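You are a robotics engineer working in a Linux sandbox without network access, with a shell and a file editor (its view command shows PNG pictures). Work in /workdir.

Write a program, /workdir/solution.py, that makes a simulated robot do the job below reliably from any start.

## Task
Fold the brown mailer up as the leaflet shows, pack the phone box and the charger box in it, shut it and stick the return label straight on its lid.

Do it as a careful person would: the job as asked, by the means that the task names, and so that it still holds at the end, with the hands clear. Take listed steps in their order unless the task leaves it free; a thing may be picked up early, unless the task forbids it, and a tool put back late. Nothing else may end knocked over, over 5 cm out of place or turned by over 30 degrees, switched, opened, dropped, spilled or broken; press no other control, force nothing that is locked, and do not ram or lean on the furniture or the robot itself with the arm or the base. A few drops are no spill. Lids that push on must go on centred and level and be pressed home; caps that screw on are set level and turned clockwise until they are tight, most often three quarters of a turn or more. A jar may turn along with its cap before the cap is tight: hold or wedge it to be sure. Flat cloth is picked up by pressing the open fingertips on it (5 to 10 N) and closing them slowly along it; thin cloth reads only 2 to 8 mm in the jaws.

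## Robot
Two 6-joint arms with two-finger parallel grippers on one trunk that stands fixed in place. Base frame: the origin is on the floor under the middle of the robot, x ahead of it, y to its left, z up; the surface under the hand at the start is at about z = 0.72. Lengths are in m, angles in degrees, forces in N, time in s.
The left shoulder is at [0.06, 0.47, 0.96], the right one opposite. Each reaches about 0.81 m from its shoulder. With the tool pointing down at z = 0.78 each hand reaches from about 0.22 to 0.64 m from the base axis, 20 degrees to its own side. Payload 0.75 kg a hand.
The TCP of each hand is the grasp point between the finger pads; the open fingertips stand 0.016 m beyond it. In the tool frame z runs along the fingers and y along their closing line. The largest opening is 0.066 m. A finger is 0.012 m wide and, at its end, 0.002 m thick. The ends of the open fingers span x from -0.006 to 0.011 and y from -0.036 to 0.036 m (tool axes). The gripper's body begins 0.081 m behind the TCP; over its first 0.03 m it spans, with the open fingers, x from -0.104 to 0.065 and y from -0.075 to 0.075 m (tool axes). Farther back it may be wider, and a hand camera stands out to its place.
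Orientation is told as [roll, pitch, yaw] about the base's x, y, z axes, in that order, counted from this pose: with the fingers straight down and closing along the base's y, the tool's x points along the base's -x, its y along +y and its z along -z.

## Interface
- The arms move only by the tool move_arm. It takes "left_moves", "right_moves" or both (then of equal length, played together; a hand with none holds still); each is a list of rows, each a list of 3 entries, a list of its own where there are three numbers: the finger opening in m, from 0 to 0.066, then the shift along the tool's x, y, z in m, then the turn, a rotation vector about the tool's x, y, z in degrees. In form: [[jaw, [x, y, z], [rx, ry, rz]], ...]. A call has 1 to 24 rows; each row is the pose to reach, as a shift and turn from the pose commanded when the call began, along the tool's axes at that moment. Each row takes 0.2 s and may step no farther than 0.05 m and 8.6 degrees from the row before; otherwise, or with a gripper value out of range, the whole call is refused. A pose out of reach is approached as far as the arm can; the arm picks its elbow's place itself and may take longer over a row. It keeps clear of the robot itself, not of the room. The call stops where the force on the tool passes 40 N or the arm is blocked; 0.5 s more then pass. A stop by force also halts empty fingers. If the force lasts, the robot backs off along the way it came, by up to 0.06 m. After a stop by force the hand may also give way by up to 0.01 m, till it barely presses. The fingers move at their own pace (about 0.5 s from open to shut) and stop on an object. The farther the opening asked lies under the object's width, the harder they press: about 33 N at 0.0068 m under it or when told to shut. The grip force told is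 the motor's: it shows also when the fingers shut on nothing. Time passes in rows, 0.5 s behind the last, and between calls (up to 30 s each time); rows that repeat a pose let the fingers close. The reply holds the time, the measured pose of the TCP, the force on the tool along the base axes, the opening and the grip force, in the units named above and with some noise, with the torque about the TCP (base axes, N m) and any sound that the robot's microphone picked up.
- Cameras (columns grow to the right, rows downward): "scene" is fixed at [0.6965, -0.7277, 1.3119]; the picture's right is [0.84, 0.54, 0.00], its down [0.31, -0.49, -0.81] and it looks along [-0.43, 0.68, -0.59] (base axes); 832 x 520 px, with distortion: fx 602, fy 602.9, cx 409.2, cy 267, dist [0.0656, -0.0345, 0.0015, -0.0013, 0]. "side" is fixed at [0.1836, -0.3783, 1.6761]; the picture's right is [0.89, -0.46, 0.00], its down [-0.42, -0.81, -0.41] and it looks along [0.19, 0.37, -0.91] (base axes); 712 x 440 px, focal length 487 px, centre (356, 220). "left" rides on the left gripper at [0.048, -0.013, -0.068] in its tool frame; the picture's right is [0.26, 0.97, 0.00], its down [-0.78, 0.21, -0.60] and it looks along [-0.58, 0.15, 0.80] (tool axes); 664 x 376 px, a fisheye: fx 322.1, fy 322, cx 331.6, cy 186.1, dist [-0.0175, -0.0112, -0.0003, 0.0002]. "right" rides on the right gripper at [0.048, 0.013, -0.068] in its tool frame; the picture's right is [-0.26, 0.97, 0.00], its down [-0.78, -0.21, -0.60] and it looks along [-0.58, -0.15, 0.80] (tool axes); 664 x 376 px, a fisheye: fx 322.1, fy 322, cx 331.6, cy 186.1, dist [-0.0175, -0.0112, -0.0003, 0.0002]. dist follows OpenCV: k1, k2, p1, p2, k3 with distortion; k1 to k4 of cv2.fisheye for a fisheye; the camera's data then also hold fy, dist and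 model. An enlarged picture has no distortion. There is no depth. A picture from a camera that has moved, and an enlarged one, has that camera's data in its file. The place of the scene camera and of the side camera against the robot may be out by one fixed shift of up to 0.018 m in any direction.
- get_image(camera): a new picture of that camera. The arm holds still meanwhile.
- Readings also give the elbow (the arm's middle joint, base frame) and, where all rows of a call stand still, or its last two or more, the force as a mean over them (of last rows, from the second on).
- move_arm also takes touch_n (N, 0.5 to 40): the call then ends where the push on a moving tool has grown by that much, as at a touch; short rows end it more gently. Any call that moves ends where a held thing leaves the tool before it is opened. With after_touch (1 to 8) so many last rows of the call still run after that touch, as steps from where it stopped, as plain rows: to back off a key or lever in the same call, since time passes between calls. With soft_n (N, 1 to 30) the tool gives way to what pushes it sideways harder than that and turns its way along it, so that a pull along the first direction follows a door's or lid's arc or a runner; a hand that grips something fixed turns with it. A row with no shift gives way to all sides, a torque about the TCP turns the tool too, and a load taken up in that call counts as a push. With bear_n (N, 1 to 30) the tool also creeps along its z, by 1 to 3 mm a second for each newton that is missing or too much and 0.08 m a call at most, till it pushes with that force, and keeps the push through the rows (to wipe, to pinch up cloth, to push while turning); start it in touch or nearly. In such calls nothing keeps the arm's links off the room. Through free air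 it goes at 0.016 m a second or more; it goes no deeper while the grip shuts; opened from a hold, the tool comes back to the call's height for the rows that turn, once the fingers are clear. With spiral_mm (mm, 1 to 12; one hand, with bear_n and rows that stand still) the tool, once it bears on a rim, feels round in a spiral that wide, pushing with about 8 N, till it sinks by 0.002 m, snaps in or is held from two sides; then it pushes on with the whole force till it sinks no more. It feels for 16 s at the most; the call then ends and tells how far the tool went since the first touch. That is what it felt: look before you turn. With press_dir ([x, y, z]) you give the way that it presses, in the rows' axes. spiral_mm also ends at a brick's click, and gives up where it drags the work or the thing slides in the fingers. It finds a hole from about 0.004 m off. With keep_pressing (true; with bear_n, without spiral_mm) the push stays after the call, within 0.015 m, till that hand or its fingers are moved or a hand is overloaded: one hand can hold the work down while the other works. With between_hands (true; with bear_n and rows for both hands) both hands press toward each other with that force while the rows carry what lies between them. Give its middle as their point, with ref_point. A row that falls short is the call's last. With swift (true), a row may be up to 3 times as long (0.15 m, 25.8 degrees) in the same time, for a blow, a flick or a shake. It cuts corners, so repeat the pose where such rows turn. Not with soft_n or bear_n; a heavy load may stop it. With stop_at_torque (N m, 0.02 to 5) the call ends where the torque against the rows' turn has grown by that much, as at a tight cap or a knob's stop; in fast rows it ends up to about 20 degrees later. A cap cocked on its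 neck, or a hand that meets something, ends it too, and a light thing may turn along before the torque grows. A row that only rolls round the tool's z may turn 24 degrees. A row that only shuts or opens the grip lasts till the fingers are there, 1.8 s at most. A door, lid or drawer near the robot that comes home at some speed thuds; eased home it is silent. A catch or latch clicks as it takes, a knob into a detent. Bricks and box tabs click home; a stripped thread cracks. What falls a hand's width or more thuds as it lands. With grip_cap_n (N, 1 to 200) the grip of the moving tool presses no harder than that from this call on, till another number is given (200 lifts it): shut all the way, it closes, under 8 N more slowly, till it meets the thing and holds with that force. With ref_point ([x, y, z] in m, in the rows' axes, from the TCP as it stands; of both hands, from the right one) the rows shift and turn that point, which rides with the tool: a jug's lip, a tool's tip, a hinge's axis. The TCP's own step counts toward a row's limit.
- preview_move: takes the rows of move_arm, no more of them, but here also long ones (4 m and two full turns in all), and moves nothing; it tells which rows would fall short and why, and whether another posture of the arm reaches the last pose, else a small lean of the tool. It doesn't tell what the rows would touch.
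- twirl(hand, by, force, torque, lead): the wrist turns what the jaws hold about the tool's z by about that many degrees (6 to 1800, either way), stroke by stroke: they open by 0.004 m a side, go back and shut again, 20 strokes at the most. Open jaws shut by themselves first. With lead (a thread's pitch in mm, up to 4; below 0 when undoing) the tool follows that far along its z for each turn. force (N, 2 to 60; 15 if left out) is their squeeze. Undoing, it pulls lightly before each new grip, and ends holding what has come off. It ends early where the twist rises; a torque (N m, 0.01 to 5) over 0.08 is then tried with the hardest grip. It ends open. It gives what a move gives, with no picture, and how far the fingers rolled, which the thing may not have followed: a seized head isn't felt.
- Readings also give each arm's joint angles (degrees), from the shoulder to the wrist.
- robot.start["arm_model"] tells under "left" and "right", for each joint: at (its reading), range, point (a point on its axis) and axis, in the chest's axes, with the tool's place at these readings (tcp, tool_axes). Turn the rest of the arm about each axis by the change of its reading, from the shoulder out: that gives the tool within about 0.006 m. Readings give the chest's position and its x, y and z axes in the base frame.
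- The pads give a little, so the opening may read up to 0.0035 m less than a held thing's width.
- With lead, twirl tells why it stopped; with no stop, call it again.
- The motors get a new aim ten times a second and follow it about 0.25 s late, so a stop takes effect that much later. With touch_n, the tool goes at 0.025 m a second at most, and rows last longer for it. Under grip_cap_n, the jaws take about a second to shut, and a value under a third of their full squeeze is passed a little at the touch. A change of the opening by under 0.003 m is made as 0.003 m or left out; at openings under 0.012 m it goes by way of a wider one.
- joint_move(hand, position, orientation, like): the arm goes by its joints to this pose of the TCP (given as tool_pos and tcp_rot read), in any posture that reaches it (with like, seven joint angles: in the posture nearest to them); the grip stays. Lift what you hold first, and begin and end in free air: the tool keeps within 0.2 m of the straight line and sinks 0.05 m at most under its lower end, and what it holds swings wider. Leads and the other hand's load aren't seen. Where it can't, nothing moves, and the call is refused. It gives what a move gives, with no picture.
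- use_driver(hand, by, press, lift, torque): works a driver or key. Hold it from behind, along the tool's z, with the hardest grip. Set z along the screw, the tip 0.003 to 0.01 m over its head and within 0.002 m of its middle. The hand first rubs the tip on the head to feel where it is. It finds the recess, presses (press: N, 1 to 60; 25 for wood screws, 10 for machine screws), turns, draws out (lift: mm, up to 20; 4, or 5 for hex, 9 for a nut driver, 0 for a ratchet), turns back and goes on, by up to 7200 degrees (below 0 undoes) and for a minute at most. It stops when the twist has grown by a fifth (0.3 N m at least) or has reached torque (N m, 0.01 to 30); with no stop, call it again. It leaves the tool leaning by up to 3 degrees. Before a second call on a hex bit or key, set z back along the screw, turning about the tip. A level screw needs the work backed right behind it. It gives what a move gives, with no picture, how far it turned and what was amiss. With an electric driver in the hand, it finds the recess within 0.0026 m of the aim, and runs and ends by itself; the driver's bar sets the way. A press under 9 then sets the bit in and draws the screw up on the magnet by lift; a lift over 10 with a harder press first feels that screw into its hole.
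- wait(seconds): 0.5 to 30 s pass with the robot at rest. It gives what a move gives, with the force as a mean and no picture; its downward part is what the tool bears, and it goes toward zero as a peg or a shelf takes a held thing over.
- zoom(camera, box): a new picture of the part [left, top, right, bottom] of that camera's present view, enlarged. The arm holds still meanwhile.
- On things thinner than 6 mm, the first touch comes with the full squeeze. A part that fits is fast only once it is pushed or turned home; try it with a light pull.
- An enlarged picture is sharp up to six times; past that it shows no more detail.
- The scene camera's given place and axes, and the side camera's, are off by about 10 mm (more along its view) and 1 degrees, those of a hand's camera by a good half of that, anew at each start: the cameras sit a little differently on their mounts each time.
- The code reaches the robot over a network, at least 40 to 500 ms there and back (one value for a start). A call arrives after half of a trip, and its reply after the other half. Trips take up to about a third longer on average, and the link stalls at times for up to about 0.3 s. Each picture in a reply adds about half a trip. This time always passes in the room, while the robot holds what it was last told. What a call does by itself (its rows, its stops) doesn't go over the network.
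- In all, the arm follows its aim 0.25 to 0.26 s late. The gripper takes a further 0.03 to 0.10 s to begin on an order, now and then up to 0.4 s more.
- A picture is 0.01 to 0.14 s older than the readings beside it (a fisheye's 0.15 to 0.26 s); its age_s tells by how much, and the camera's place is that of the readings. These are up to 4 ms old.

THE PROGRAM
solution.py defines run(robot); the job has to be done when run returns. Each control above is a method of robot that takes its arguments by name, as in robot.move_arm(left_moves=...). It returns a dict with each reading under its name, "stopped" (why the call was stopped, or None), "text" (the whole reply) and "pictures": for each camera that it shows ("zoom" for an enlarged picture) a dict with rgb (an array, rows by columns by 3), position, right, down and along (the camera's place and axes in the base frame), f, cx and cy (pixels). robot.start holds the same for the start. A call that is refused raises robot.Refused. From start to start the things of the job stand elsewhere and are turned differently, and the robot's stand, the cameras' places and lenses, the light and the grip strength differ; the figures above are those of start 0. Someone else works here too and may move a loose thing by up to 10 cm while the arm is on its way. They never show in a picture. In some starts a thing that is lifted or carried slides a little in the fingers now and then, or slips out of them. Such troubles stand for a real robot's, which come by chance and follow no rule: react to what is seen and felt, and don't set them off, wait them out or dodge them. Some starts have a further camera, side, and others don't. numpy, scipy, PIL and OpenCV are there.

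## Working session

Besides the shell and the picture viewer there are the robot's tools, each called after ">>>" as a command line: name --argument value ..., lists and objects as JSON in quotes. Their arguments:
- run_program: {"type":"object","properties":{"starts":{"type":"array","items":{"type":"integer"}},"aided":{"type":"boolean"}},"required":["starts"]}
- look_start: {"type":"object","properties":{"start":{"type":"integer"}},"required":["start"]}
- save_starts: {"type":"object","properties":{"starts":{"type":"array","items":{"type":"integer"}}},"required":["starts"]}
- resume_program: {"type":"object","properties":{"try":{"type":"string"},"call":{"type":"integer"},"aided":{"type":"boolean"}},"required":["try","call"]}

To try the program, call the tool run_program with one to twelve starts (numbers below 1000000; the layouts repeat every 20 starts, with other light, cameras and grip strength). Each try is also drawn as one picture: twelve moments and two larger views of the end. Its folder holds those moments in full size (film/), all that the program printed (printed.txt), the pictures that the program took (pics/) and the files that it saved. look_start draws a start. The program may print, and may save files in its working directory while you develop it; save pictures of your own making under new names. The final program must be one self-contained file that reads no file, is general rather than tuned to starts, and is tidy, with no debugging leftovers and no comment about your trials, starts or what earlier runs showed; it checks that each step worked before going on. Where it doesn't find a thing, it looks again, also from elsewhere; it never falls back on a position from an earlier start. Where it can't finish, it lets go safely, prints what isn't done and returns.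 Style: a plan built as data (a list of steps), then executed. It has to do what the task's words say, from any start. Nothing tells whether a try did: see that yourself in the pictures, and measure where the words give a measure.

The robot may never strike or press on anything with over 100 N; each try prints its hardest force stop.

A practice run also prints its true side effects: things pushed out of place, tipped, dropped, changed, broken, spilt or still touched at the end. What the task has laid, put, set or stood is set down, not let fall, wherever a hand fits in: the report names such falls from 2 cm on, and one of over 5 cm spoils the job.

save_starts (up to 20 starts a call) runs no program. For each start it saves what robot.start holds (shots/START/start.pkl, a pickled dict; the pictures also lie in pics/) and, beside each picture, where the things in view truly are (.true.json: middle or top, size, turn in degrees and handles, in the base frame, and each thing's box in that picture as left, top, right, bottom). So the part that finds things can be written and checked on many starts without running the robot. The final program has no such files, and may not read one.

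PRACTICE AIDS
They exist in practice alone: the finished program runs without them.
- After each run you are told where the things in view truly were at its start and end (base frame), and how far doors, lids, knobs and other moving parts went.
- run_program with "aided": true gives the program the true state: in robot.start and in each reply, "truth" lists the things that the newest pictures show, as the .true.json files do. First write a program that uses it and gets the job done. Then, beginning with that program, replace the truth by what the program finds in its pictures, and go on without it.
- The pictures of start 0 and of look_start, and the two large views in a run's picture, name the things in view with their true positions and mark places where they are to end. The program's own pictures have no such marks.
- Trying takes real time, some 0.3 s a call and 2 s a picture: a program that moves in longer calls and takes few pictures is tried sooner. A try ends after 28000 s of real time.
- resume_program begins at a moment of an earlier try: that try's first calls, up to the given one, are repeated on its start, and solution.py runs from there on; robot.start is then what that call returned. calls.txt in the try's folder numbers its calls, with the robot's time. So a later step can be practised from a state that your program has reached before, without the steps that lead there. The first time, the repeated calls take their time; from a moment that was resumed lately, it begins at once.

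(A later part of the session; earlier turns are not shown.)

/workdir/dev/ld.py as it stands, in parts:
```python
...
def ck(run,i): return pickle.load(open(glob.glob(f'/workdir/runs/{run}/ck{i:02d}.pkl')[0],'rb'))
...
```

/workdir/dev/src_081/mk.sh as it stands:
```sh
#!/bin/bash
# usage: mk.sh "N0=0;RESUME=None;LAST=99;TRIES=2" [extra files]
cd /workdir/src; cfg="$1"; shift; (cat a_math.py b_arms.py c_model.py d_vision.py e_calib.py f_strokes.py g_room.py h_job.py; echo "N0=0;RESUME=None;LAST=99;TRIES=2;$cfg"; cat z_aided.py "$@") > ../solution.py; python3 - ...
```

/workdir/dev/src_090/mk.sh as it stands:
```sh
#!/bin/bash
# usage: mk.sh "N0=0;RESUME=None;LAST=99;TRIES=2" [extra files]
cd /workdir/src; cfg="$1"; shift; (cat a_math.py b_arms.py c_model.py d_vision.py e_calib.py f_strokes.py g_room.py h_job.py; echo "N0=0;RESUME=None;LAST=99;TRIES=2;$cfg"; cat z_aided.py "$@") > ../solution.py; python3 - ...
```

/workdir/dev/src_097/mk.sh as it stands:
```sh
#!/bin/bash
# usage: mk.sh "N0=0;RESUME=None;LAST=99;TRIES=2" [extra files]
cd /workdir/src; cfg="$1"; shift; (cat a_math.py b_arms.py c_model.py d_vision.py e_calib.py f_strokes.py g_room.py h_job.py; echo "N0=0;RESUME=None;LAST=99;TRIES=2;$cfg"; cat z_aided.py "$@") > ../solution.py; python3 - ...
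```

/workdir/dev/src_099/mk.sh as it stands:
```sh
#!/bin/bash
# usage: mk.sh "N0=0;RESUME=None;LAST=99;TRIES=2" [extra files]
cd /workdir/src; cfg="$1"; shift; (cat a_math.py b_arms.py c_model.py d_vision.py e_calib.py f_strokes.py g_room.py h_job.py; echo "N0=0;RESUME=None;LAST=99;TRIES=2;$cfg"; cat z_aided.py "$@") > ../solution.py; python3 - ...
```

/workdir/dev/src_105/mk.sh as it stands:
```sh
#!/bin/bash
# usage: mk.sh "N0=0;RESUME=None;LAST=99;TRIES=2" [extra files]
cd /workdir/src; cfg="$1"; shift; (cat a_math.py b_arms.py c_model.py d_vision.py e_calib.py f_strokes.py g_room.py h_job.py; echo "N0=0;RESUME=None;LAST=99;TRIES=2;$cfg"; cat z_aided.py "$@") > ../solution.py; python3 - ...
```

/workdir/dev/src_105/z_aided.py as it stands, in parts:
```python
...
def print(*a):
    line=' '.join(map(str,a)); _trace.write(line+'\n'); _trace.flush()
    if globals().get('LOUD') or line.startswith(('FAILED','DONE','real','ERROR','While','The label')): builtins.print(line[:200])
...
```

```bash
cd /workdir; for r in 108 109 110; do grep -h "^N0=0" runs/${r}_start218/solution.py; done; cat runs/109_start218/trace.txt | cut -c1-200 | head -70; sed -n 1,140p src/f_strokes.py
```

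```text
N0=0;RESUME=None;LAST=99;TRIES=2;TRIES=2;LAST0=9
N0=0;RESUME=None;LAST=99;TRIES=2;RESUME=[('108_start218',9)];LAST=9;TRIES=1;TRACE=lambda s,arms,ways,o:3 if arms[0].side>0 and ways[0].p[0]==-28 and ways[0].p[1]<101 else 0
N0=0;RESUME=None;LAST=99;TRIES=2;RESUME=[('108_start218',9)];LAST=9;TRIES=1;TRACE=lambda s,arms,ways,o:3 if arms[0].side>0 and len(ways)==9 else 0
9 roll the left side over @489
  plan 15 opt0 [0.357 0.113] 2 tow=None gap 38 margin 3 lee 10 things 4
#1 [-28  80  61] l d[ 0 -2  1] F[ 0  0 -2] w30.7/0 
#3 [-28  71  59] l d[ 1 -1  1] F[-2  2  4] w38.3/1 topL=56.3 outerL=81.8 back_earL=97.0
#5 [-28  68  53] l d[ 0 -4  1] F[-2 -1  8] w42.9/1 topL=48.9 innerL=67.7 outerL=89.0 back_earL=109.0 back=84.4
#7 [-28  67  45] l d[ 0 -3  0] F[-1  0  3] w38.0/0 topL=60.7 innerL=71.3 outerL=84.0 back_earL=88.5
#9 [-28  67  34] l d[-1  1 -3] F[-2  2  2] w31.7/0 innerL=79.3 outerL=87.3 topL=70.4
#11 [-28  71  23] l d[-1  2 -2] F[-2  2  3] w29.0/1 innerL=85.8 topL=75.2
#13 [-28  80  21] l d[1 2 2] F[-3  0  0] w26.7/1 outerL=89.2 innerL=97.9
#15 [-28  90  23] l d[ 1 -1  1] F[ 4 -3  1] w8.3/26 front_earL=89.7 innerL=114.3 topL=65.5
#17 [-28  90  18] l d[ 2 -1  0] F[ 0  0 13] w8.6/13 innerL=109.6 topL=70.5
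#19 [-28  90  18] l d[ 2 -2  0] F[-1  2  4] w8.6/13 
#21 [-28  90  18] l d[ 1 -3  0] F[0 1 1] w13.9/1 innerL=107.7 topL=68.1
#23 [-28  90  29] l d[ 0 -4  1] F[ 1 -2 -5] w14.2/2 topL=63.9
#25 [-28  90  29] l d[ 0 -2  1] F[ 1 -2 -1] w8.6/17 innerL=114.2 topL=65.7
#27 [-28  90  18] l d[ 2 -2  1] F[-3  2 23] w8.6/18 innerL=106.1 topL=74.1
#29 [-28  90  18] l d[ 2 -2  1] F[-3  3  8] w8.6/17 
#31 [-28  90  18] l d[ 1 -2 -1] F[-2  2  1] w13.5/0 
#33 [-28  90  29] l d[ 1 -4  1] F[ 1 -1 -3] w13.5/0 
#35 [-28  90  29] l d[ 0 -2  1] F[ 0 -2  0] w8.6/25 
   ! 938 heard: click, click
#37 [-28  90  18] l d[ 3 -2  3] F[-5  4 33] w8.3/25 innerL=100.7 topL=79.6
#39 [-28  90  18] l d[ 3 -2  3] F[-2  5 11] w8.3/25 back=86.3
#41 [-28  90  18] l d[ 2 -3  0] F[-1  1  1] w14.5/0 front=87.7
#43 [-28  78  19] l d[-2 -1  1] F[ 3 -4 -3] w36.3/0 
#45 [-28  78  94] l d[-1 -1  1] F[-1 -1 -2] w36.3/0 
#47 [-28 118 119] l d[-2 -1 -1] F[ 0 -1  1] w36.3/0 
#49 [-15 195 145] l d[ 0 -1  1] F[-1 -1 -4] w36.3/0 
  971s #50 back=89 front_earL=82 outerL=92 topL=89 innerL=98 | moved [2 0] -1  topL!78 front_earL!90
  996s #52  | moved [-3  3] 0  topL!79 front_earL!90
DONE @ 631
settles [1.8 2.1 0.6]
real 123
# ---------------------------------------------------------------- strokes

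class Way:
    """A waypoint of the left hand in the mailer's frame; the right hand takes its mirror image.

    The tip of one finger (1 or -1; 0 for the middle between them) lies at p when the fingers
    are jaw apart. grip is the opening asked for, and push the force that the tip is to exert.
    """

    def __init__(self, p, R, jaw=0, finger=0, grip=None, push=(0, 0, 0)):
        self.p, self.R, self.jaw, self.finger = np.array(p, float), R, jaw, finger
        self.grip, self.push = jaw if grip is None else grip, push

    def but(self, shift=(0, 0, 0), back=0, jaw=None, **changes):
        """The same waypoint without its push, shifted, drawn back along the fingers or otherwise changed."""
        way = Way(self.p + shift - back * self.R[:, 2], self.R, self.jaw, self.finger, self.grip)
        if jaw is not None:
            way.jaw = way.grip = jaw
        vars(way).update(changes)
        return way

    def offset(self, side):
        return TIP + [0, side * self.finger * (self.jaw / 2 + 1) / 1e3, 0]

    def pose(self, side):
        M = np.diag([1., side, 1.])
        return at_tip(M @ self.p / 1e3, M @ self.R @ M, self.offset(side))


Move = namedtuple('Move', 'who verb ways options')
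OWN, OTHER, BOTH = (1,), (-1,), (1, -1)
LOOKOUT = Way((0, 250, 170), lean(0, 0, 270), 66)
BYPASS = 245                                # a box in the hand passes the wings this far to the left
HOLD_FLAT = {'front': Way((35, 25, 2.8), lean(0, 25, 90), 50), 'back': Way((0, 207, 2.8), lean(0, 9, 90), 50)}
HOLD_BASE = Way((-12, 27, 3.2), lean(-4, 24, 200))
HOLD_WALL = Way((-15, 92, 61.5), lean(0, 36), push=(0, -3, 0))      # inward as well, lest the mailer tip


def move(verb, *ways, who=OWN, **options):
    """A stroke of one move. The verbs are those of the Driver; strokes are joined by adding them."""
    return [Move(who, verb, ways, options)]


def perch(way):
    """Where a hand turns to a waypoint's orientation, clear of everything."""
    return Way((-15, 195, 145), way.R, way.grip)


def reach(*ways, who=OWN, flip=False):
    """Come in from the perch through some waypoints."""
    return (move('turn', perch(ways[0]), who=who, flip=flip)
            + move('go', *ways, who=who, step=25, hold=1) + move('settle', who=who))


def leave(*ways, who=OWN):
    """Go out through some waypoints to the perch."""
    return move('go', *ways, perch(ways[-1]), who=who, step=30) + move('relax', who=who)


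def touch(way, force, who=OWN):
    """Lower a fingertip onto a surface, and count heights from there."""
    return (move('go', way.but(), who=who, step=4) + move('go', way.but(push=(0, 0, -force)), who=who, hold=1)
            + move('ground', who=who))


def press(way, force, who=OWN):
    """Come down on a surface and keep pressing on it."""
    return (reach(way.but((0, 10, 95)), way.but((0, 0, 7)), who=who) + touch(way, min(force, 7), who)
            + move('go', way.but(push=way.push - force * UP), who=who, hold=1) + move('arrive', who=who, within=8))


def skim(start, end, flip):
    """Feel for the table beside a raised flap, and slide a fingertip under the flap just clear of the table."""
    return (reach(start.but((0, 0, 64)), start.but((0, 0, 6)), flip=flip) + touch(start, 4)
            + move('go', start.but((0, 0, 4)), hold=1) + move('settle') + move('go', end.but((0, 0, 4)), step=5))


def release(way, who=OWN):
    return move('go', way.but(), way.but((0, 0, 12)), who=who, step=10) + leave(way.but((0, 10, 95)), who=who)


def held(stroke, hold, force):
    """A stroke during which the other hand holds the mailer down."""
    return stroke[:1] + press(hold, force, OTHER) + stroke[1:] + release(hold, OTHER)


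def mirrored(stroke):
    return [step._replace(who=tuple(-w for w in step.who)) for step in stroke]


def on_panel(name, point, **angles):
    """A point of the flat blank, and its panel's axes, with the mailer folded to these angles."""
    frame = fold(angles)[name]
    return apply(frame, point), frame[:3, :3]


def tow_by_pressing(u, v, *slopes):
    """Slide the flat blank under the fingertips of both hands."""
    enter, part = [], []
    for who, slope in zip((OWN, OTHER), slopes):
        way = Way((u, v, CARD), lean(15, slope, 270))
        enter += press(way, 11, who)
        part += release(way, who)
    return enter + move('tow', who=BOTH, drag=5, slip=0.12, step=5, turn=1.5) + part


def tow_by_wall(angle, slope):
    """Slide the mailer by its front wall."""
    p, R = on_panel('front', (-100, 45, 0), front=angle)[0], ry(rad(max(angle, 91)))
    free = Way(p, R @ tool((-np.cos(rad(slope)), np.sin(rad(slope)), 0), UP), 30)
    grip = free.but(jaw=0)
    return (reach(free.but(back=70), free.but(back=22)) + move('go', free, step=8, hold=1) + move('go', grip, hold=4)
            + move('feel', least=0.5, most=6) + move('go', grip.but((0, 0, 2))) + move('tow', step=7, turn=2)
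            + move('settle') + move('go', free, hold=3) + leave(free.but(back=70)))


def tow_by_corners(slope):
    """Slide the folded mailer with the fingers of each hand astride one of two opposite corners."""
    enter, part = [], []
    for who, end in ((OWN, 1), (OTHER, -1)):
        outward = np.array([end, 1, 0]) / np.sqrt(2)
        astride = Way((58 * end, 99.5, 45) - 9 * outward, lean(0, slope, 270 - 45 * end), 34)
        free = astride.but(22 * outward)
        enter += reach(free.but((0, 25, 70)), free, who=who) + move('go', astride, who=who, step=5, hold=1)
        part += move('go', free, who=who, step=8) + leave(free.but((0, 25, 70)), who=who)
    return enter + move('tow', who=BOTH, squeeze=6, step=5, turn=1.5) + part


def tow_options(angles):
    """The (stroke, side) options for towing the mailer as it is folded, the best one first."""
    if angles['lid'] > 30:
        return [(tow_by_corners(slope), side) for slope in (25, 35) for side in (1, -1)]
    if angles['front'] > 60:
        return [(tow_by_wall(angles['front'], slope), side) for slope in (8, 24) for side in (1, -1)]
    return [(tow_by_pressing(*point, *slopes), 1) for point in ((85, 120), (30, 125), (170, 110))
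            for slopes in ((8, 8), (0, 22), (22, 0), (22, 22))]


def pinch_stroke(u, edge, top=30, spin=0):
    """One fingertip bears on the card while the other takes a flap by its edge and raises it."""
```

```bash
cd /workdir; cat src/b_arms.py | sed -n 1,338p; cat src/c_model.py
```

```text
# ---------------------------------------------------------------- cameras

def camera_pose(camera):
    u, _, v = np.linalg.svd(np.array([camera['right'], camera['down'], camera['along']]).T)
    return pose(camera['position'], u @ v)


def project(camera, T, points):
    """Pixels of base-frame points, with the camera at pose T."""
    d, k = (np.asarray(points) - T[:3, 3]) @ T[:3, :3], camera.get('dist')
    if camera.get('model') == 'fisheye':
        r = np.hypot(d[..., 0], d[..., 1]) + 1e-12
        t = np.minimum(np.arctan2(r, d[..., 2]), 1.6)
        gain = t * np.polyval([*k[3::-1], 1], t * t) / r
        x, y = d[..., 0] * gain, d[..., 1] * gain
    else:
        x, y = (d[..., i] / np.maximum(d[..., 2], 1e-4) for i in (0, 1))
        if k is not None:
            r2 = np.minimum(x * x + y * y, 1.5)
            gain = np.polyval([k[4], k[1], k[0], 1], r2)
            x, y = (x * gain + 2 * k[2] * x * y + k[3] * (r2 + 2 * x * x),
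                    y * gain + k[2] * (r2 + 2 * y * y) + 2 * k[3] * x * y)
    return np.stack([x * camera['f'] + camera['cx'], y * camera.get('fy', camera['f']) + camera['cy']], -1)


def sample(image, pixels):
    x, y = (np.float32(pixels[..., i]) for i in (0, 1))
    return cv2.remap(image, x, y, cv2.INTER_LINEAR, borderMode=cv2.BORDER_REPLICATE)


# ---------------------------------------------------------------- driving the arms

Aim = namedtuple('Aim', 'pose jaw push')
Row = namedtuple('Row', 'command aim q')
RAISED = rad([20, -15, 125])                # shoulder and elbow angles at which the wrist can turn any way


class Arm:
    """One arm: its readings, its calibration and what it was last told."""

    def __init__(self, name):
        self.name, self.side = name, SIDES[name]
        self.calibration = np.zeros(21)     # camera mount, joint offsets, give under weight, shoulder mount
        self.trailing, self.trim, self.rise, self.contact = np.zeros(6), np.zeros(6), 0, TIP
        self.read = self.q = self.width = self.grip = self.row = None

    def update(self, reply):
        roll, pitch, yaw = rad(reply[self.name + '_tcp_rot'])
        self.read = pose(reply[self.name + '_tool_pos'], rz(yaw) @ ry(pitch) @ rx(roll) @ DOWN)
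        self.q = rad(reply[self.name + '_joint angles'])[[0, 1, 3, 4, 5, 6]]
        self.width, self.grip = reply[self.name + '_gripper_width'], reply[self.name + '_grasp_force']

    def error(self, q, calibration=None):
        """What takes a pose as read to the true pose."""
        c = self.calibration if calibration is None else calibration
        offsets, mount = c[6:12].copy(), pose(shoulder(self.side))
        offsets[[1, 2, 4]] += c[12:15] * gravity(self.side, q)[[1, 2, 4]]
        return mount @ twist(c[15:]) @ inv(mount) @ fk(self.side, q + offsets) @ inv(fk(self.side, q))

    def pose(self):
        """The true pose of the tool."""
        return self.error(self.q) @ self.read

    def miss(self):
        """From the fingertips to where they are meant to be."""
        return apply(self.row.aim.pose, self.contact) - apply(self.pose(), self.contact)

    def relax(self):
        self.trim, self.rise = np.zeros(6), 0

    def nudge(self):
        """Lean each joint's command a little harder against its friction, toward the aim."""
        miss = self.row.q - ik(self.side, self.read, self.q)
        miss = np.clip(miss, -0.015, 0.015) * (np.abs(miss) > rad(0.06))
        trailing = np.where(miss * self.trailing < 0, 0.5 * np.sign(miss), self.trailing) + 0.9 * miss / FRICTION
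        self.trailing = np.clip(trailing, -1, 1)
        self.trim = self.trim + (trailing - self.trailing) * FRICTION

    def stay(self, jaw):
        """Take the command to be the one that keeps the arm where it is."""
        borne = fk(self.side, self.q - 0.8 * sag(self.side, self.q)) @ inv(fk(self.side, self.q))
        self.row = Row(borne @ self.read, Aim(self.pose(), jaw, np.zeros(3)), self.q)

    def solve(self, T, near):
        """Joint angles for a true pose. At a limit of the wrist, the fingertips still get there."""
        q = ik(self.side, T, near)
        for _ in range(2):
            target = inv(self.error(q)) @ T
            q = ik(self.side, target, q)
        allowed = np.clip(q, LIMITS[:, 0] + 0.02, LIMITS[:, 1] - 0.02)
        if np.abs(allowed - q)[3:].max() > rad(15) or q[1] > LIMITS[1, 1] + rad(6) or q[2] < rad(12):
            raise Trouble(f'a pose is out of the {self.name} arm\'s reach')
        if (allowed != q)[3:].any():
            q[3:] = allowed[3:]
            for _ in range(3):
                miss = apply(target, self.contact) - apply(fk(self.side, q), self.contact)
                q[:3] += np.linalg.solve(jacobian(self.side, q, self.contact)[:, :3], miss)
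        return q

    def plan(self, aim, before):
        """The row for an aim, allowing for the joints' sag, friction and give."""
        q = self.solve(aim.pose, before)
        self.trailing = np.clip(self.trailing + (q - before) / rad(0.15), -1, 1)
        give = jacobian(self.side, q, self.contact).T @ aim.push / STIFFNESS
        return Row(fk(self.side, q - sag(self.side, q) + FRICTION * self.trailing + self.trim + give), aim, q)


def between(a, b, t):
    return Aim(blend(a.pose, b.pose, t), a.jaw + t * (b.jaw - a.jaw), a.push + t * (b.push - a.push))


class Driver:
    """Moves the arms through true poses."""

    def __init__(self, robot):
        self.robot, self.clicks = robot, 0
        self.arms = {side: Arm(name) for name, side in SIDES.items()}
        self.take(robot.wait(seconds=0.5))
        for arm in self.arms.values():
            arm.stay(arm.width)

    def take(self, reply):
        for arm in self.arms.values():
            arm.update(reply)
        self.clicks += str(reply.get('heard')).count('click')
        return reply

    def move(self, ways, step=30, turn=7, hold=0, **options):
        """Lead each arm through its list of aims, by at most step mm and turn degrees a row."""
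        rows = {arm: [arm.row] for arm in ways}
        for aims in zip(*ways.values()):
            legs = [(arm, rows[arm][-1].aim, aim) for arm, aim in zip(ways, aims)]
            count = int(np.ceil(max(max(*np.divide(apart(a.pose, b.pose), (step / 1e3, turn)),
                                        norm(b.push - a.push) / 4, 1) for _, a, b in legs) - 1e-6))
            for arm, a, b in legs:
                for t in np.arange(1, count + 1) / count:
                    rows[arm].append(arm.plan(between(a, b, t), rows[arm][-1].q))
        queue = list(zip(*rows.values()))[1:]
        self.play(list(ways), queue + queue[-1:] * hold, options)

    def play(self, arms, queue, options):
        """Play rows in as many calls as they need."""
        for _ in range(len(queue) + 4):
            queue = self.send(arms, queue, options)
            if not queue:
                return
        raise Trouble('an arm is kept from its way')

    def send(self, arms, queue, options):
        """Play one call's worth of rows and return those that are left.

        The rows go on after a grip has slid off, or after a jolt to the hand that holds the work down.
        """
        i, last = 0, [arm.row for arm in arms]
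        while i < min(len(queue), 24):
            if any(max(np.divide(apart(a.command, b.command), (0.049, 8.4))) > 1 for a, b in zip(last, queue[i])):
                queue.insert(i, [b._replace(command=blend(a.command, b.command, 0.5)) for a, b in zip(last, queue[i])])
            else:
                i, last = i + 1, queue[i]
        moves = {}
        for k, arm in enumerate(arms):
            steps = [(rows[k].aim.jaw, inv(arm.row.command) @ rows[k].command) for rows in queue[:i]]
            moves[arm.name + '_moves'] = [[float(np.clip(jaw, 0, 0.066)), T[:3, 3].tolist(),
                                           deg(rotvec(T[:3, :3])).tolist()] for jaw, T in steps]
        reply = self.take(self.robot.move_arm(**moves, **options))
        stopped = str(reply['stopped'] or '')
        short = re.findall(r'(\w+) hand out of reach.*?row (\d+).*?short by ([\d.]+)', reply['text'])
        i = min(map(int, [i, *re.findall(r'row (\d+)', stopped)[:1], *(row for _, row, _ in short)]))
        for arm, row in zip(arms, queue[i - 1]):
            arm.row = row
            for _, _, distance in (entry for entry in short if entry[0] == arm.name):
                arm.stay(row.aim.jaw)
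                if float(distance) > 0.03:
                    raise Trouble(f'the {arm.name} arm falls short')
        if not stopped:
            return queue[i:]
        holders = [(arm, arm.row.aim) for arm in self.arms.values() if arm not in arms and arm.row.aim.push.any()]
        self.halt()
        for arm, aim in holders:
            self.move({arm: [aim._replace(push=0.85 * aim.push)]})
        if 'held thing' in stopped or any(arm.name in stopped for arm, _ in holders):
            return queue[i - 1:]
        raise Trouble(stopped)

    def halt(self):
        """After a stop both arms stand where they are."""
        for arm in self.arms.values():
            arm.stay(arm.row.aim.jaw)

    @staticmethod
    def attempt(action, *arguments, **options):
        """Tell whether an action ran to its end."""
        try:
            action(*arguments, **options)
        except Trouble:
            return False
        return True

    def settle(self, arms):
        """Trim the commands until the fingertips are where they are meant to be, or are plainly blocked."""
        misses = []
        for _ in range(6):
            off = [arm for arm in arms if norm(arm.miss()) > 0.0012]
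            misses.append(max(norm(arm.miss()) for arm in arms))
            if not off or len(misses) > 2 and min(misses[-3:]) > max(0.003, 0.8 * misses[-3]):
                return
            for arm in off:
                arm.nudge()
            self.move({arm: [arm.row.aim] for arm in off}, hold=1)

    def swing(self, arm, aim, flip=False):
        """Go to an aim by the joints, with the wrist bent the usual way or flipped; if need be, by a detour."""
        arm.relax()
        if abs(aim.jaw - arm.row.aim.jaw) > 0.002:
            self.move({arm: [arm.row.aim._replace(jaw=aim.jaw)]})
        if self.by_joints(arm, aim, flip):
            return
        aside = pose([0, 0.08 * arm.side, 0.07])
        self.move({arm: [arm.row.aim._replace(pose=aside @ arm.row.aim.pose)]})
        near = aim._replace(pose=aside @ aim.pose)
        if not self.by_joints(arm, near, flip):
            self.detour(arm, near, flip)
        self.move({arm: [aim]})

    def detour(self, arm, aim, flip):
        """Go to an aim by way of a raised posture, in which the wrist is rolled and then bent over."""
        start, goal = arm.q, arm.solve(aim.pose, postures(arm.side, aim.pose)[flip])
        raised = [np.r_[RAISED, rolled[3], rad(31) * np.sign(bent[4]), rolled[5]]
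                  for rolled, bent in ((start, start), (goal, start), (goal, goal))]
        path = [q for a, b in zip([start] + raised, raised + [goal])
                for q in np.linspace(a, b, int(np.abs(b - a).max() / rad(7)) + 2)[1:]]
        rows = [Row(fk(arm.side, q), aim._replace(pose=arm.error(q) @ fk(arm.side, q)), q) for q in path]
        self.play([arm], [[row] for row in rows], {})

    def by_joints(self, arm, aim, flip):
        """Try one joint move to an aim, and tell whether it got there."""
        row = arm.plan(aim, postures(arm.side, aim.pose)[flip])
        trailing, M = np.sign(row.q - arm.q), row.command[:3, :3] @ DOWN
        angles = [np.arctan2(M[2, 1], M[2, 2]), -np.arcsin(M[2, 0]), np.arctan2(M[1, 0], M[0, 0])]
        try:
            reply = self.take(self.robot.joint_move(
                hand=arm.name, position=row.command[:3, 3].tolist(), orientation=deg(angles).tolist(),
                like=np.insert(deg(row.q), 2, 0).tolist()))
        except self.robot.Refused:
            return False
        arm.row, arm.trailing = row, trailing
        if reply['stopped']:
            self.halt()
            if 'held thing' not in reply['stopped']:
                raise Trouble(reply['stopped'])
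        return not reply['stopped']

    def wait(self, seconds):
        self.take(self.robot.wait(seconds=seconds))

    def photos(self, *arms):
        """Views of these hands' cameras, once the arms have come to rest."""
        self.wait(0.6)
        return [View(self.robot.get_image(camera=arm.name)['pictures'][arm.name], arm) for arm in arms]

    # The verbs of a stroke.

    def perform(self, stroke, side, frame, goal=None):
        """Play a stroke in a frame. A tow takes that frame to the goal."""
        for who, verb, ways, options in stroke:
            arms = [self.arms[w * side] for w in who]
            if verb == 'tow':
                frame = self.tow(arms, frame, goal, **options)
            else:
                getattr(self, 'do_' + verb)(arms, frame, *ways, **options)

    @staticmethod
    def aim(arm, frame, way):
        arm.contact = way.offset(arm.side)
        push = frame[:3, :3] @ np.multiply(way.push, (1, arm.side, 1))
        return Aim(pose(arm.rise * UP) @ frame @ way.pose(arm.side), way.grip / 1e3, push)

    def tow(self, arms, start, goal, squeeze=0, drag=0, slip=0, **options):
        """Carry the hands along with a frame, pressing toward each other or against a drag. Returns where it ends."""
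        ways, rest = {}, {}
        shifts = [blend(start, goal, t) @ inv(start) for t in np.linspace(0, 1 + slip, 7)]
        for arm, other in zip(arms, arms[::-1]):
            aim, tip = arm.row.aim, apply(arm.row.aim.pose, TIP)
            gap, travel = (apply(other.row.aim.pose, TIP) - tip) * (1, 1, 0), apply(shifts[1], tip) - tip
            push = aim.push + squeeze * gap / (norm(gap) + 1e-9) + drag * travel / (norm(travel) + 0.001)
            ways[arm] = [Aim(D @ aim.pose, aim.jaw, D[:3, :3] @ push) for D in shifts]
            rest[arm] = [ways[arm][-1]._replace(push=aim.push)]
        self.move(ways, hold=1, **options)
        self.move(rest, hold=1)
        return shifts[-1] @ start

    def do_go(self, arms, frame, *ways, **options):
        self.move({arm: [self.aim(arm, frame, way) for way in ways] for arm in arms}, **options)

    def do_turn(self, arms, frame, way, flip):
        for arm in arms:
            self.swing(arm, self.aim(arm, frame, way), flip)

    def do_settle(self, arms, _):
        self.settle(arms)

    def do_relax(self, arms, _):
        for arm in arms:
            arm.relax()

    def do_ground(self, arms, _):
        """Count heights from the surface that the fingertips now bear on."""
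        for arm in arms:
            arm.rise = np.clip(arm.rise - arm.miss()[2], -0.004, 0.004)

    def do_dwell(self, _, __, seconds):
        self.wait(seconds)

    def do_feel(self, arms, _, least, most):
        """Check the width (mm) of what the fingers hold."""
        for arm in arms:
            if not least <= arm.width * 1e3 <= most:
                raise Trouble(f'the {arm.name} hand does not hold what it should')

    def do_arrive(self, arms, _, within):
        """Check that the fingertips have got to their aim."""
        for arm in arms:
            if norm(arm.miss()) * 1e3 > within:
                raise Trouble(f'something is in the {arm.name} hand\'s way')

    def do_if(self, arms, frame, test, then):
        if test(self, arms[0]):
            self.perform(then, arms[0].side, frame)

    def do_pinch(self, arms, frame, first, *ways):
        """Close gently on an edge, and follow the waypoints with the opening that was felt."""
        self.do_go(arms, frame, first.but(grip=first.jaw - 5, push=first.push), hold=3, grip_cap_n=7)
        extra = np.clip(arms[0].width * 1e3 - first.jaw, -5, 5)
        ways = [way.but(jaw=way.jaw + extra, grip=way.jaw + extra - 5, push=way.push) for way in ways]
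        self.do_go(arms, frame, *ways, turn=8, hold=1)
        self.do_go(arms, frame, ways[-1].but((0, 0, 2)), hold=1)


# ---------------------------------------------------------------- the mailer

CARD = 2.8
Panel = namedtuple('Panel', 'parent hinge axis outline')


def cut_blank():
    """The panels of the flat blank, each after its parent."""
    def whole(half):
        return half + [(u, -v) for u, v in half[::-1]]

    notch = [(-104.2, 1), (-105.5, 5.5), (-109.2, 9.3), (-114.7, 11.2)]
    tuck = [(225.1, 82.5), (255.5, 82.5), (264.2, 80.9), (271.3, 76), (276.1, 69.1), (277.9, 61)]
    ear = [(59.6, 94.9), (112.9, 94.9), (111, 121.9), (97.1, 146.5), (63.7, 146.5), (59.6, 142.7)]
    wing = [(117.8, 87.2), (218.6, 87.2), (200.7, 136.7), (164.2, 136.7), (153, 130.4),
            (138.5, 120.4), (128.1, 110.5), (122, 102.3), (118.6, 94.6)]
    outer = [(56.5, 98.2), (57.8, 104), (57.8, 157.3)]
    top = [(53.6, 157.3), (53.4, 164.1)]
    inner = [(53.4, 164.1), (50.5, 220.2), (41, 220.2), (38.2, 222.9), (20.7, 222.9), (18.2, 220.2)]
    outer, top, inner = (p + [(-u, v) for u, v in p[::-1]] for p in (outer, top, inner))
    panels = {'base': (None, (0, 0), (0, 0), whole([(-56.5, 98.2), (56.5, 98.2)])),
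              'front': ('base', (-56.5, 0), (0, 1), whole(notch + [(-114.7, 94.9), (-56.5, 94.9)])),
              'back': ('base', (56.5, 0), (0, -1), whole([(56.5, 94.9), (115.3, 94.9)])),
              'lid': ('back', (115.3, 0), (0, -1), whole([(115.3, 87.2), (225.1, 87.2)])),
              'tuck': ('lid', (225.1, 0), (0, -1), whole(tuck))}
    for tag, side in (('L', 1), ('R', -1)):
        for name, parent, hinge, outline in (
                ('front_ear', 'front', 94.9, [(-u, v) for u, v in ear]),
                ('back_ear', 'back', 94.9, ear), ('wing', 'lid', 87.2, wing),
                ('outer', 'base', 98.2, outer), ('top', 'outer' + tag, 157.3, top),
                ('inner', 'top' + tag, 164.1, inner)):
            panels[name + tag] = (parent, (0, side * hinge), (side, 0), np.multiply(outline, (1, side)))
    return {name: Panel(parent, np.r_[hinge, 0.], np.r_[axis, 0.], np.array(outline, float))
            for name, (parent, hinge, axis, outline) in panels.items()}


PANELS = cut_blank()
SLOTS = [np.array([(17.6, 89.2), (41.4, 89.2), (41.4, 93.7), (17.6, 93.7)]) * (a, b)
         for a in (1, -1) for b in (1, -1)]


def fold(angles):
    """For each panel, the pose that takes the flat blank's mid-plane to the mailer's frame."""
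    frames = {'base': pose([0, 0, CARD / 2])}
    for name, panel in PANELS.items():
        if panel.parent:
            R = rot(panel.axis * rad(angles.get(name, 0.)))
            frames[name] = frames[panel.parent] @ pose(panel.hinge - R @ panel.hinge, R)
    return frames


def along(outline, step, phase=0.5):
    """Points along a closed outline, and the outward normal at each."""
    points, normals = [], []
    turning = np.sign(cv2.contourArea(np.float32(outline), oriented=True))
    for a, b in zip(outline, np.roll(outline, -1, 0)):
        count = max(1, round(norm(b - a) / step))
        points += [a + (b - a) * (i + phase) / count for i in range(count)]
        normals += [turning * unit(b - a)[::-1] * (1, -1)] * count
    return tuple(np.c_[p, np.zeros(len(p))] for p in (points, normals))
```

```bash
cd /workdir/src; ./mk.sh "RESUME=[('108_start218',9)];LAST=9;TRIES=1;TRACE=lambda s,arms,ways,o:3 if arms[0].side>0 and ways[0].p[0]==-28 and ways[0].p[2]<90 and ways[0].p[1]<170 else 0"; cat ../dev/w10.py; cat ../dev/ld.py
```

```text
exec(open('/workdir/dev/ld.py').read())
for run in sorted(os.listdir('/workdir/runs')):
    if not run.startswith(tuple(sys.argv[1:])): continue
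    line=run[4:].replace('start','')
    for i,side in ((9,1),(11,-1)):
        try: st=ck(run,i); nx=ck(run,i+1) if os.path.exists(f'/workdir/runs/{run}/ck{i+1:02d}.pkl') else {'t':1e9}
        except IndexError: continue
        L=load(run); a=Arm('left' if side>0 else 'right'); a.calibration=st['cal'][side]; draws=[]; out=''
        for n,name,tg,kw,r in calls(run):
            if not st['t']<=r['time']<=nx['t']: continue
            a.update(r); looks=[e for e in L if e.get('look') and e['t']<r['time']]; box=looks[-1]['box'] if looks else st['job']['box']
            tip=apply(inv(box)@a.pose(),TIP)*1e3*[1,side,1]; F=box[:3,:3].T@r[a.name+'_contact_force']*[1,side,1]
            if name=='wait' and kw['seconds']==10: out+=f" v{tip[1]:.1f} z{tip[2]:.1f} F({F[1]:.0f},{F[2]:.0f}) w{a.width*1e3:.0f}"
            if name=='wait' and kw['seconds']==1: out+=f" seat z{tip[2]:.1f} F{F[2]:.0f}"
            if name=='move_arm' and kw.get('grip_cap_n') in(13,19,25) and len(kw.get(a.name+'_moves',[]))>=9: draws.append(f"{F[2]:.0f}"+'*'*('click' in str(r.get('heard'))))
        line+=f" | {'LR'[side<0]}{out} d[{' '.join(draws[:4])}]"
    print(line)
import sys,os,pickle,glob,json
sys.path.insert(0,'/workdir/dev')
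from sheet import load,sheet
for _f in 'a_math b_arms c_model d_vision e_calib f_strokes g_room h_job'.split(): exec(compile(open(f'/workdir/src/{_f}.py').read(),_f,'exec'))
np.set_printoptions(precision=3,suppress=True,linewidth=170)
def calls(run): return pickle.load(open(glob.glob(f'/workdir/runs/{run}/calls.pkl')[0],'rb'))
def ck(run,i): return pickle.load(open(glob.glob(f'/workdir/runs/{run}/ck{i:02d}.pkl')[0],'rb'))
def tips(run,t0,t1,i,sides=(1,-1)):
    st=ck(run,i); arms={s:Arm(n) for s,n in ((1,'left'),(-1,'right')) if s in sides}
    for s in arms: arms[s].calibration=st['cal'][s]
    for n,name,tag,kw,r in calls(run):
        if t0<=r['time']<=t1:
            out=''
            for s,a in arms.items():
                a.update(r); out+=f" {a.name[0]} {(apply(inv(st['job']['box'])@a.pose(),TIP)*1e3).round(1)} F{np.round(r[a.name+'_contact_force'])} w{a.width*1e3:.1f}"
            print(n,round(r['time']),out)
```

>>> resume_program --try "108_start218" --call 488 --aided true

```text
start 218: the program ran to its end; ended at 989 s after 140 calls; force stops 0; side effects: none; picture: runs/111_start218/film.png
truly, at the start (base frame, m): brown mailer middle [0.306, -0.139, 0.721], turned -88.0 degrees; phone box middle [0.481, 0.152, 0.729], turned 87.0 degrees; brown mailer inside top [0.31, -0.139, 0.723], turned -88.0 degrees; charger box middle [0.335, 0.189, 0.729], turned -64.0 degrees; return label middle [0.397, -0.373, 0.795], turned -86.0 degrees; brown mailer left inner wall middle [0.3, 0.054, 0.721], turned to 0.0 degrees (shut 90.0, open 0.0); brown mailer left wall top middle [0.301, 0.021, 0.721], turned to 0.0 degrees (shut 90.0, open 0.0); brown mailer right back ear middle [0.395, -0.256, 0.721], turned to 0.0 degrees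 (shut 90.0, open 0.0); brown mailer right outer wall middle [0.31, -0.267, 0.721], turned to -0.0 degrees (shut 90.0, open 0.0); brown mailer right wall top middle [0.311, -0.3, 0.721], turned to 0.0 degrees (shut 90.0, open 0.0); brown mailer back wall middle [0.393, -0.137, 0.721], turned to -0.0 degrees (shut 90.0, open 0.0); brown mailer left outer wall middle [0.302, -0.011, 0.721], turned to -0.0 degrees (shut 90.0, open 0.0); label feeder middle [0.44, -0.37, 0.757], turned -86.0 degrees; brown mailer left back ear middle [0.387, -0.017, 0.721], turned to 0.0 degrees (shut 90.0, open 0.0); brown mailer right inner wall middle [0.312, -0.332, 0.721], turned to 0.0 degrees (shut 90.0, open 0.0); brown mailer right lid wing middle [0.481, -0.243, 0.721], turned to 0.0 degrees (shut 90.0, open 0.0)
truly, at the end (base frame, m): brown mailer middle [0.358, 0.114, 0.721], turned -88.0 degrees; phone box middle [0.481, 0.152, 0.729], turned 87.0 degrees; brown mailer inside top [0.362, 0.114, 0.723], turned -88.0 degrees; charger box middle [0.241, 0.188, 0.729], turned -64.0 degrees; return label middle [0.397, -0.373, 0.795], turned -86.0 degrees; brown mailer left lid wing middle [0.414, 0.225, 0.836], turned to 1.2 degrees (shut 90.0, open 0.0); brown mailer right lid wing middle [0.423, 0.008, 0.836], turned to 0.8 degrees (shut 90.0, open 0.0); brown mailer right inner wall middle [0.366, -0.079, 0.727], turned to 10.9 degrees (shut 90.0, open 0.0); brown mailer left wall top middle [0.354, 0.209, 0.781], turned to 79.6 degrees (shut 90.0, open 0.0); brown mailer right wall top middle [0.364, -0.047, 0.722], turned to -0.2 degrees (shut 90.0, open 0.0); brown mailer left outer wall middle [0.354, 0.212, 0.751], turned to 89.6 degrees (shut 90.0, open 0.0); brown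 mailer left inner wall middle [0.354, 0.205, 0.753], turned to 99.6 degrees (shut 90.0, open 0.0); brown mailer left front ear middle [0.321, 0.207, 0.751], turned to 89.5 degrees (shut 90.0, open 0.0); brown mailer left back ear middle [0.387, 0.21, 0.751], turned to 89.5 degrees (shut 90.0, open 0.0); brown mailer right back ear middle [0.395, 0.015, 0.751], turned to 78.0 degrees (shut 90.0, open 0.0); brown mailer right outer wall middle [0.363, -0.014, 0.722], turned to 0.2 degrees (shut 90.0, open 0.0)
truly, parts that move: brown mailer left inner wall turns from 90 (shut) to 0 (open) degrees: 0 at the start, 0 to 113.1 on the way, 99.6 at the end; brown mailer left wall top turns from 90 (shut) to 0 (open) degrees: 0 at the start, 0 to 79.7 on the way, 79.6 at the end; brown mailer right back ear turns from 90 (shut) to 0 (open) degrees: 0 at the start, 0 to 78.1 on the way, 78 at the end; brown mailer right outer wall turns from 90 (shut) to 0 (open) degrees: -0 at the start, -0 to 0.6 on the way, 0.2 at the end; brown mailer right wall top turns from 90 (shut) to 0 (open) degrees: 0 at the start, -0.2 to 0 on the way, -0.2 at the end; brown mailer back wall turns from 90 (shut) to 0 (open) degrees: -0 at the start, -0 to 87.9 on the way, 87.9 at the end; brown mailer left outer wall turns from 90 (shut) to 0 (open) degrees: -0 at the start, -0 to 90.4 on the way, 89.6 at the end; brown mailer left back ear turns from 90 (shut) to 0 (open) degrees: 0 at the start, 0 to 97.9 on the way, 89.5 at the end
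DONE @ 628
real 126
```

```bash
cd /workdir; cat runs/111_start218/trace.txt | cut -c1-200 | head -70; python3 dev/w10.py 105 108
```

```text
9 roll the left side over @489
  plan 15 opt0 [0.357 0.113] 2 tow=None gap 38 margin 3 lee 10 things 4
#1 [-28 168  74] l d[ 0  0 -1] F[-2  2  2] w15.5/0 
#3 [-28 142  82] l d[1 0 1] F[ 0  2 -3] w15.5/0 outerL=54.0
#5 [-28 118  85] l d[ 1  1 -1] F[-2  2  2] w24.4/0 outerL=69.6 back_earL=84.1
#7 [-28 100  85] l d[ 1 -1  0] F[-2  3  1] w35.6/0 outerL=83.1 back_earL=87.7
#9 [-28  88  81] l d[ 1 -3  1] F[-2  3  3] w43.6/0 topL=20.6 innerL=16.1 front_earL=90.0 outerL=90.4 back_earL=90.1
#11 [-28  81  72] l d[ 1 -4  0] F[-1  2  6] w41.6/2 topL=48.6 innerL=26.3
#13 [-28  81  63] l d[ 1 -3 -1] F[-2  1 10] w34.7/3 topL=73.5 outerL=87.3 innerL=30.9 back_earL=94.3
#15 [-28  82  57] l d[ 0  0 -4] F[-1 -2  6] w27.7/3 topL=70.7 innerL=78.2 back_earL=89.1
#17 [-28  80  61] l d[0 0 0] F[ 1  1 -2] w30.7/0 topL=58.3 front_earL=88.2 innerL=59.3 outerL=81.3
#19 [-28  71  59] l d[1 0 1] F[-2  3  5] w38.3/1 topL=55.8 outerL=82.9 back_earL=97.9 back=82.2
#21 [-28  68  53] l d[ 1  0 -1] F[-2  1  2] w42.6/1 innerL=70.4 back_earL=88.1
#23 [-28  67  45] l d[ 1  2 -2] F[-2  2  2] w39.6/1 topL=64.3 innerL=74.8 outerL=86.2
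#25 [-28  67  34] l d[-1  2 -3] F[-2  1  3] w32.0/1 innerL=78.5 topL=72.1
#27 [-28  71  23] l d[-1  2 -1] F[-2  2  3] w29.0/1 outerL=88.5 innerL=86.5 topL=75.6
#29 [-28  80  21] l d[1 2 2] F[-3 -2 -1] w27.1/2 innerL=98.9 topL=73.3
#31 [-28  90  23] l d[ 0 -2  1] F[ 4 -6 -3] w8.3/25 innerL=113.1 outerL=90.1 topL=66.8
#33 [-28  90  18] l d[ 1 -2 -1] F[-3  1 14] w8.9/10 innerL=107.2 topL=73.0
#35 [-28  90  18] l d[ 1 -2 -1] F[ 0 -1  5] w8.9/11 
#37 [-28  90  18] l d[ 1 -2 -1] F[0 0 2] w13.9/0 
#39 [-28  90  29] l d[ 1 -3  2] F[ 1 -1 -3] w13.9/0 
#41 [-28  90  29] l d[ 1 -2  2] F[ 0 -2  0] w8.6/18 back_earL=89.7
   ! 935 heard: click, click
#43 [-28  90  18] l d[ 3 -2  1] F[-3  2 24] w8.6/18 front_earL=89.8 innerL=100.8 topL=79.5
#45 [-28  90  18] l d[ 3 -2  1] F[0 1 6] w8.6/18 back=87.0
#47 [-28  90  18] l d[ 0 -2 -1] F[-3  2  1] w13.5/0 front=87.5
#49 [-28  78  19] l d[-2 -1  0] F[ 3 -5 -2] w35.6/0 
  960s #50 back=88 back_earL=88 outerL=93 topL=100 innerL=85 | moved [-1  0] 0  topL!78 innerL!101
  988s #52  | moved [-1  1] 1  topL!80 innerL!100
DONE @ 628
settles [1.  1.7 0.5]
real 126
111 | L v92.4 z49.8 F(-1,9) w28 seat z62.4 F23 d[17*] | R v95.1 z48.6 F(-1,9) w28 seat z61.1 F29 d[17*]
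112 | L v93.1 z49.6 F(-0,10) w28 seat z60.2 F27 d[18*] | R v94.4 z48.3 F(-1,8) w28 seat z60.9 F30 d[17*]
113 | L v93.7 z45.8 F(-3,6) w28 seat z63.2 F16 d[18*] | R v93.8 z48.4 F(-1,7) w28 seat z62.2 F26 d[18*]
114 | L v91.2 z51.1 F(-1,12) w29 seat z61.4 F27 d[16*] | R v93.2 z46.6 F(-1,10) w28 seat z60.4 F26 d[17*]
115 | L v92.8 z49.4 F(-1,9) w28 seat z61.7 F29 d[16*] | R v95.4 z44.6 F(-2,4) w28 seat z60.9 F26 d[16*]
116 | L v91.4 z49.1 F(-1,9) w27 seat z61.6 F26 d[18*] | R v92.4 z48.6 F(-0,9) w28 seat z61.1 F22 d[19*]
117 | L v94.7 z46.4 F(-1,7) w28 seat z61.3 F22 d[16*] | R v96.0 z49.7 F(0,9) w28 seat z60.0 F29 d[17*]
118 | L v94.4 z46.0 F(-2,6) w27 seat z61.9 F18 d[14*] | R v93.6 z49.1 F(1,11) w28 seat z59.6 F28 d[14*]
121 | L v91.3 z52.0 F(-1,12) w28 seat z61.3 F25 d[16*] | R v96.2 z50.2 F(1,11) w28 seat z59.7 F28 d[17*]
128 | L v93.1 z47.1 F(-3,6) w28 seat z63.1 F22 d[16*] | R v93.5 z48.4 F(-0,8) w28 seat z62.0 F26 d[15*]
218 | L v95.2 z45.7 F(-2,5) w28 seat z63.3 F18 d[14 24 33 33]
```

```bash
cd /workdir; for s in 111 113 118 128 115; do echo $s; grep -E "^(8|9|10|11|12) |ground" runs/105_start$s/trace.txt | sed -n 1,14p | tr '\n' ';' | cut -c1-600; echo; done; grep -E "^(8|9) |ground|settle " runs/108_start218/trace.txt
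cd src; ./mk.sh "RESUME=[('108_start218',9),('105_start111',9),('105_start113',9),('105_start118',9),('105_start128',9)];LAST=9;TRIES=1;TRACE=lambda s,arms,ways,o:3 if arms[0].side>0 and ways[0].p[0]==-28 and ways[0].p[2]<90 and ways[0].p[1]<170 else 0"
python3 - <<'E'
exec(open('/workdir/dev/ld.py').read())
for r in ['108_start218','105_start111','105_start113','105_start118','105_start128']:
    st=ck(r,9); print(r,st['t'],st['n'])
E
```

```text
111
8 lift the left side @411;9 roll the left side over @439;10 lift the right side @491;11 roll the right side over @535;12 pack the phone box @577;    ground 1550s left 3.7;

113
    ground 112s left 3.6;8 lift the left side @467;9 roll the left side over @499;10 lift the right side @557;    ground 1078s right 2.5;11 roll the right side over @614;12 pack the phone box @680;    ground 1754s left 3.3;

118
    ground 118s left 2.9;8 lift the left side @458;    ground 881s left -3.9;9 roll the left side over @487;10 lift the right side @531;11 roll the right side over @559;12 pack the phone box @612;    ground 1710s left 3.9;

128
8 lift the left side @457;9 roll the left side over @488;10 lift the right side @540;11 roll the right side over @591;12 pack the phone box @642;    ground 1740s left 3.3;

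115
8 lift the left side @399;9 roll the left side over @425;10 lift the right side @474;11 roll the right side over @508;12 pack the phone box @555;    ground 1409s left 3.2;

    ground 101s left 3.1
8 lift the left side @432
    ground 811s left -4.0
9 roll the left side over @488
108_start218 835.0 488
105_start111 831.6 439
105_start113 895.9 499
105_start118 907.9 487
105_start128 956.9 488
```

>>> resume_program --try "105_start111" --call 439 --aided true

```text
start 111: the program ran to its end; ended at 985 s after 119 calls; force stops 0; side effects: none; picture: runs/112_start111/film.png
truly, at the start (base frame, m): brown mailer middle [0.331, 0.017, 0.721], turned -72.0 degrees; phone box middle [0.518, 0.291, 0.729], turned -125.0 degrees; brown mailer inside top [0.335, 0.018, 0.723], turned -72.0 degrees; charger box middle [0.395, 0.333, 0.729], turned 93.0 degrees; return label middle [0.491, -0.229, 0.795], turned -101.0 degrees; brown mailer right outer wall middle [0.372, -0.105, 0.721], turned to -0.0 degrees (shut 90.0, open 0.0); brown mailer right front ear middle [0.289, -0.124, 0.721], turned to -0.0 degrees (shut 90.0, open 0.0); brown mailer right wall top middle [0.382, -0.136, 0.721], turned to 0.0 degrees (shut 90.0, open 0.0); brown mailer right inner wall middle [0.392, -0.167, 0.721], turned to 0.0 degrees (shut 90.0, open 0.0); brown mailer right back ear middle [0.45, -0.071, 0.721], turned to 0.0 degrees (shut 90.0, open 0.0); brown mailer front wall middle [0.25, -0.01, 0.721], turned to 0.0 degrees (shut 90.0, open 0.0); brown mailer back wall middle [0.413, 0.044, 0.721], turned to -0.0 degrees (shut 90.0, open 0.0); brown mailer left lid wing middle [0.46, 0.174, 0.721], turned to 0.0 degrees (shut 90.0, open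 0.0); brown mailer right lid wing middle [0.528, -0.033, 0.721], turned to 0.0 degrees (shut 90.0, open 0.0); label feeder middle [0.533, -0.237, 0.757], turned -101.0 degrees; brown mailer left back ear middle [0.374, 0.157, 0.721], turned to 0.0 degrees (shut 90.0, open 0.0)
truly, at the end (base frame, m): brown mailer middle [0.352, -0.022, 0.721], turned -92.0 degrees; phone box middle [0.518, 0.291, 0.729], turned -125.0 degrees; brown mailer inside top [0.356, -0.022, 0.723], turned -92.0 degrees; charger box middle [0.395, 0.333, 0.729], turned 93.0 degrees; return label middle [0.491, -0.229, 0.795], turned -101.0 degrees; brown mailer left lid wing middle [0.416, 0.085, 0.836], turned to 0.1 degrees (shut 90.0, open 0.0); brown mailer right lid wing middle [0.41, -0.133, 0.836], turned to 0.8 degrees (shut 90.0, open 0.0); brown mailer right inner wall middle [0.347, -0.215, 0.727], turned to 11.5 degrees (shut 90.0, open 0.0); brown mailer left wall top middle [0.355, 0.073, 0.78], turned to 93.7 degrees (shut 90.0, open 0.0); silver charging socket middle [0.355, -0.355, 0.722], turned -90.0 degrees; brown mailer right wall top middle [0.348, -0.183, 0.722], turned to 0.0 degrees (shut 90.0, open 0.0); brown mailer left outer wall middle [0.355, 0.076, 0.751], turned to 89.5 degrees (shut 90.0, open 0.0); brown mailer left inner wall middle [0.355, 0.069, 0.751], turned to 85.6 degrees (shut 90.0, open 0.0); brown mailer left back ear middle [0.388, 0.072, 0.751], turned to 89.5 degrees (shut 90.0, open 0.0); brown mailer left front ear middle [0.323, 0.074, 0.751], turned to 89.5 degrees (shut 90.0, open 0.0); blue battery cover middle [0.275, -0.36, 0.724], turned -90.0 degrees
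truly, parts that move: brown mailer right outer wall turns from 90 (shut) to 0 (open) degrees: -0 at the start, -3.6 to 1.6 on the way, 0.4 at the end; brown mailer right front ear turns from 90 (shut) to 0 (open) degrees: -0 at the start, -28.9 to 167.5 on the way, 90.7 at the end; brown mailer right wall top turns from 90 (shut) to 0 (open) degrees: 0 at the start, -0.1 to 5.2 on the way, 0 at the end; brown mailer right inner wall turns from 90 (shut) to 0 (open) degrees: 0 at the start, 0 to 33.3 on the way, 11.5 at the end; brown mailer right back ear turns from 90 (shut) to 0 (open) degrees: 0 at the start, -20.2 to 152.9 on the way, 81.3 at the end; brown mailer front wall turns from 90 (shut) to 0 (open) degrees: 0 at the start, 0 to 147.4 on the way, 88 at the end; brown mailer back wall turns from 90 (shut) to 0 (open) degrees: -0 at the start, -0.1 to 144.9 on the way, 88 at the end; brown mailer left lid wing turns from 90 (shut) to 0 (open) degrees: 0 at the start, 0 to 0.1 on the way, 0.1 at the end
DONE @ 558
real 117
```

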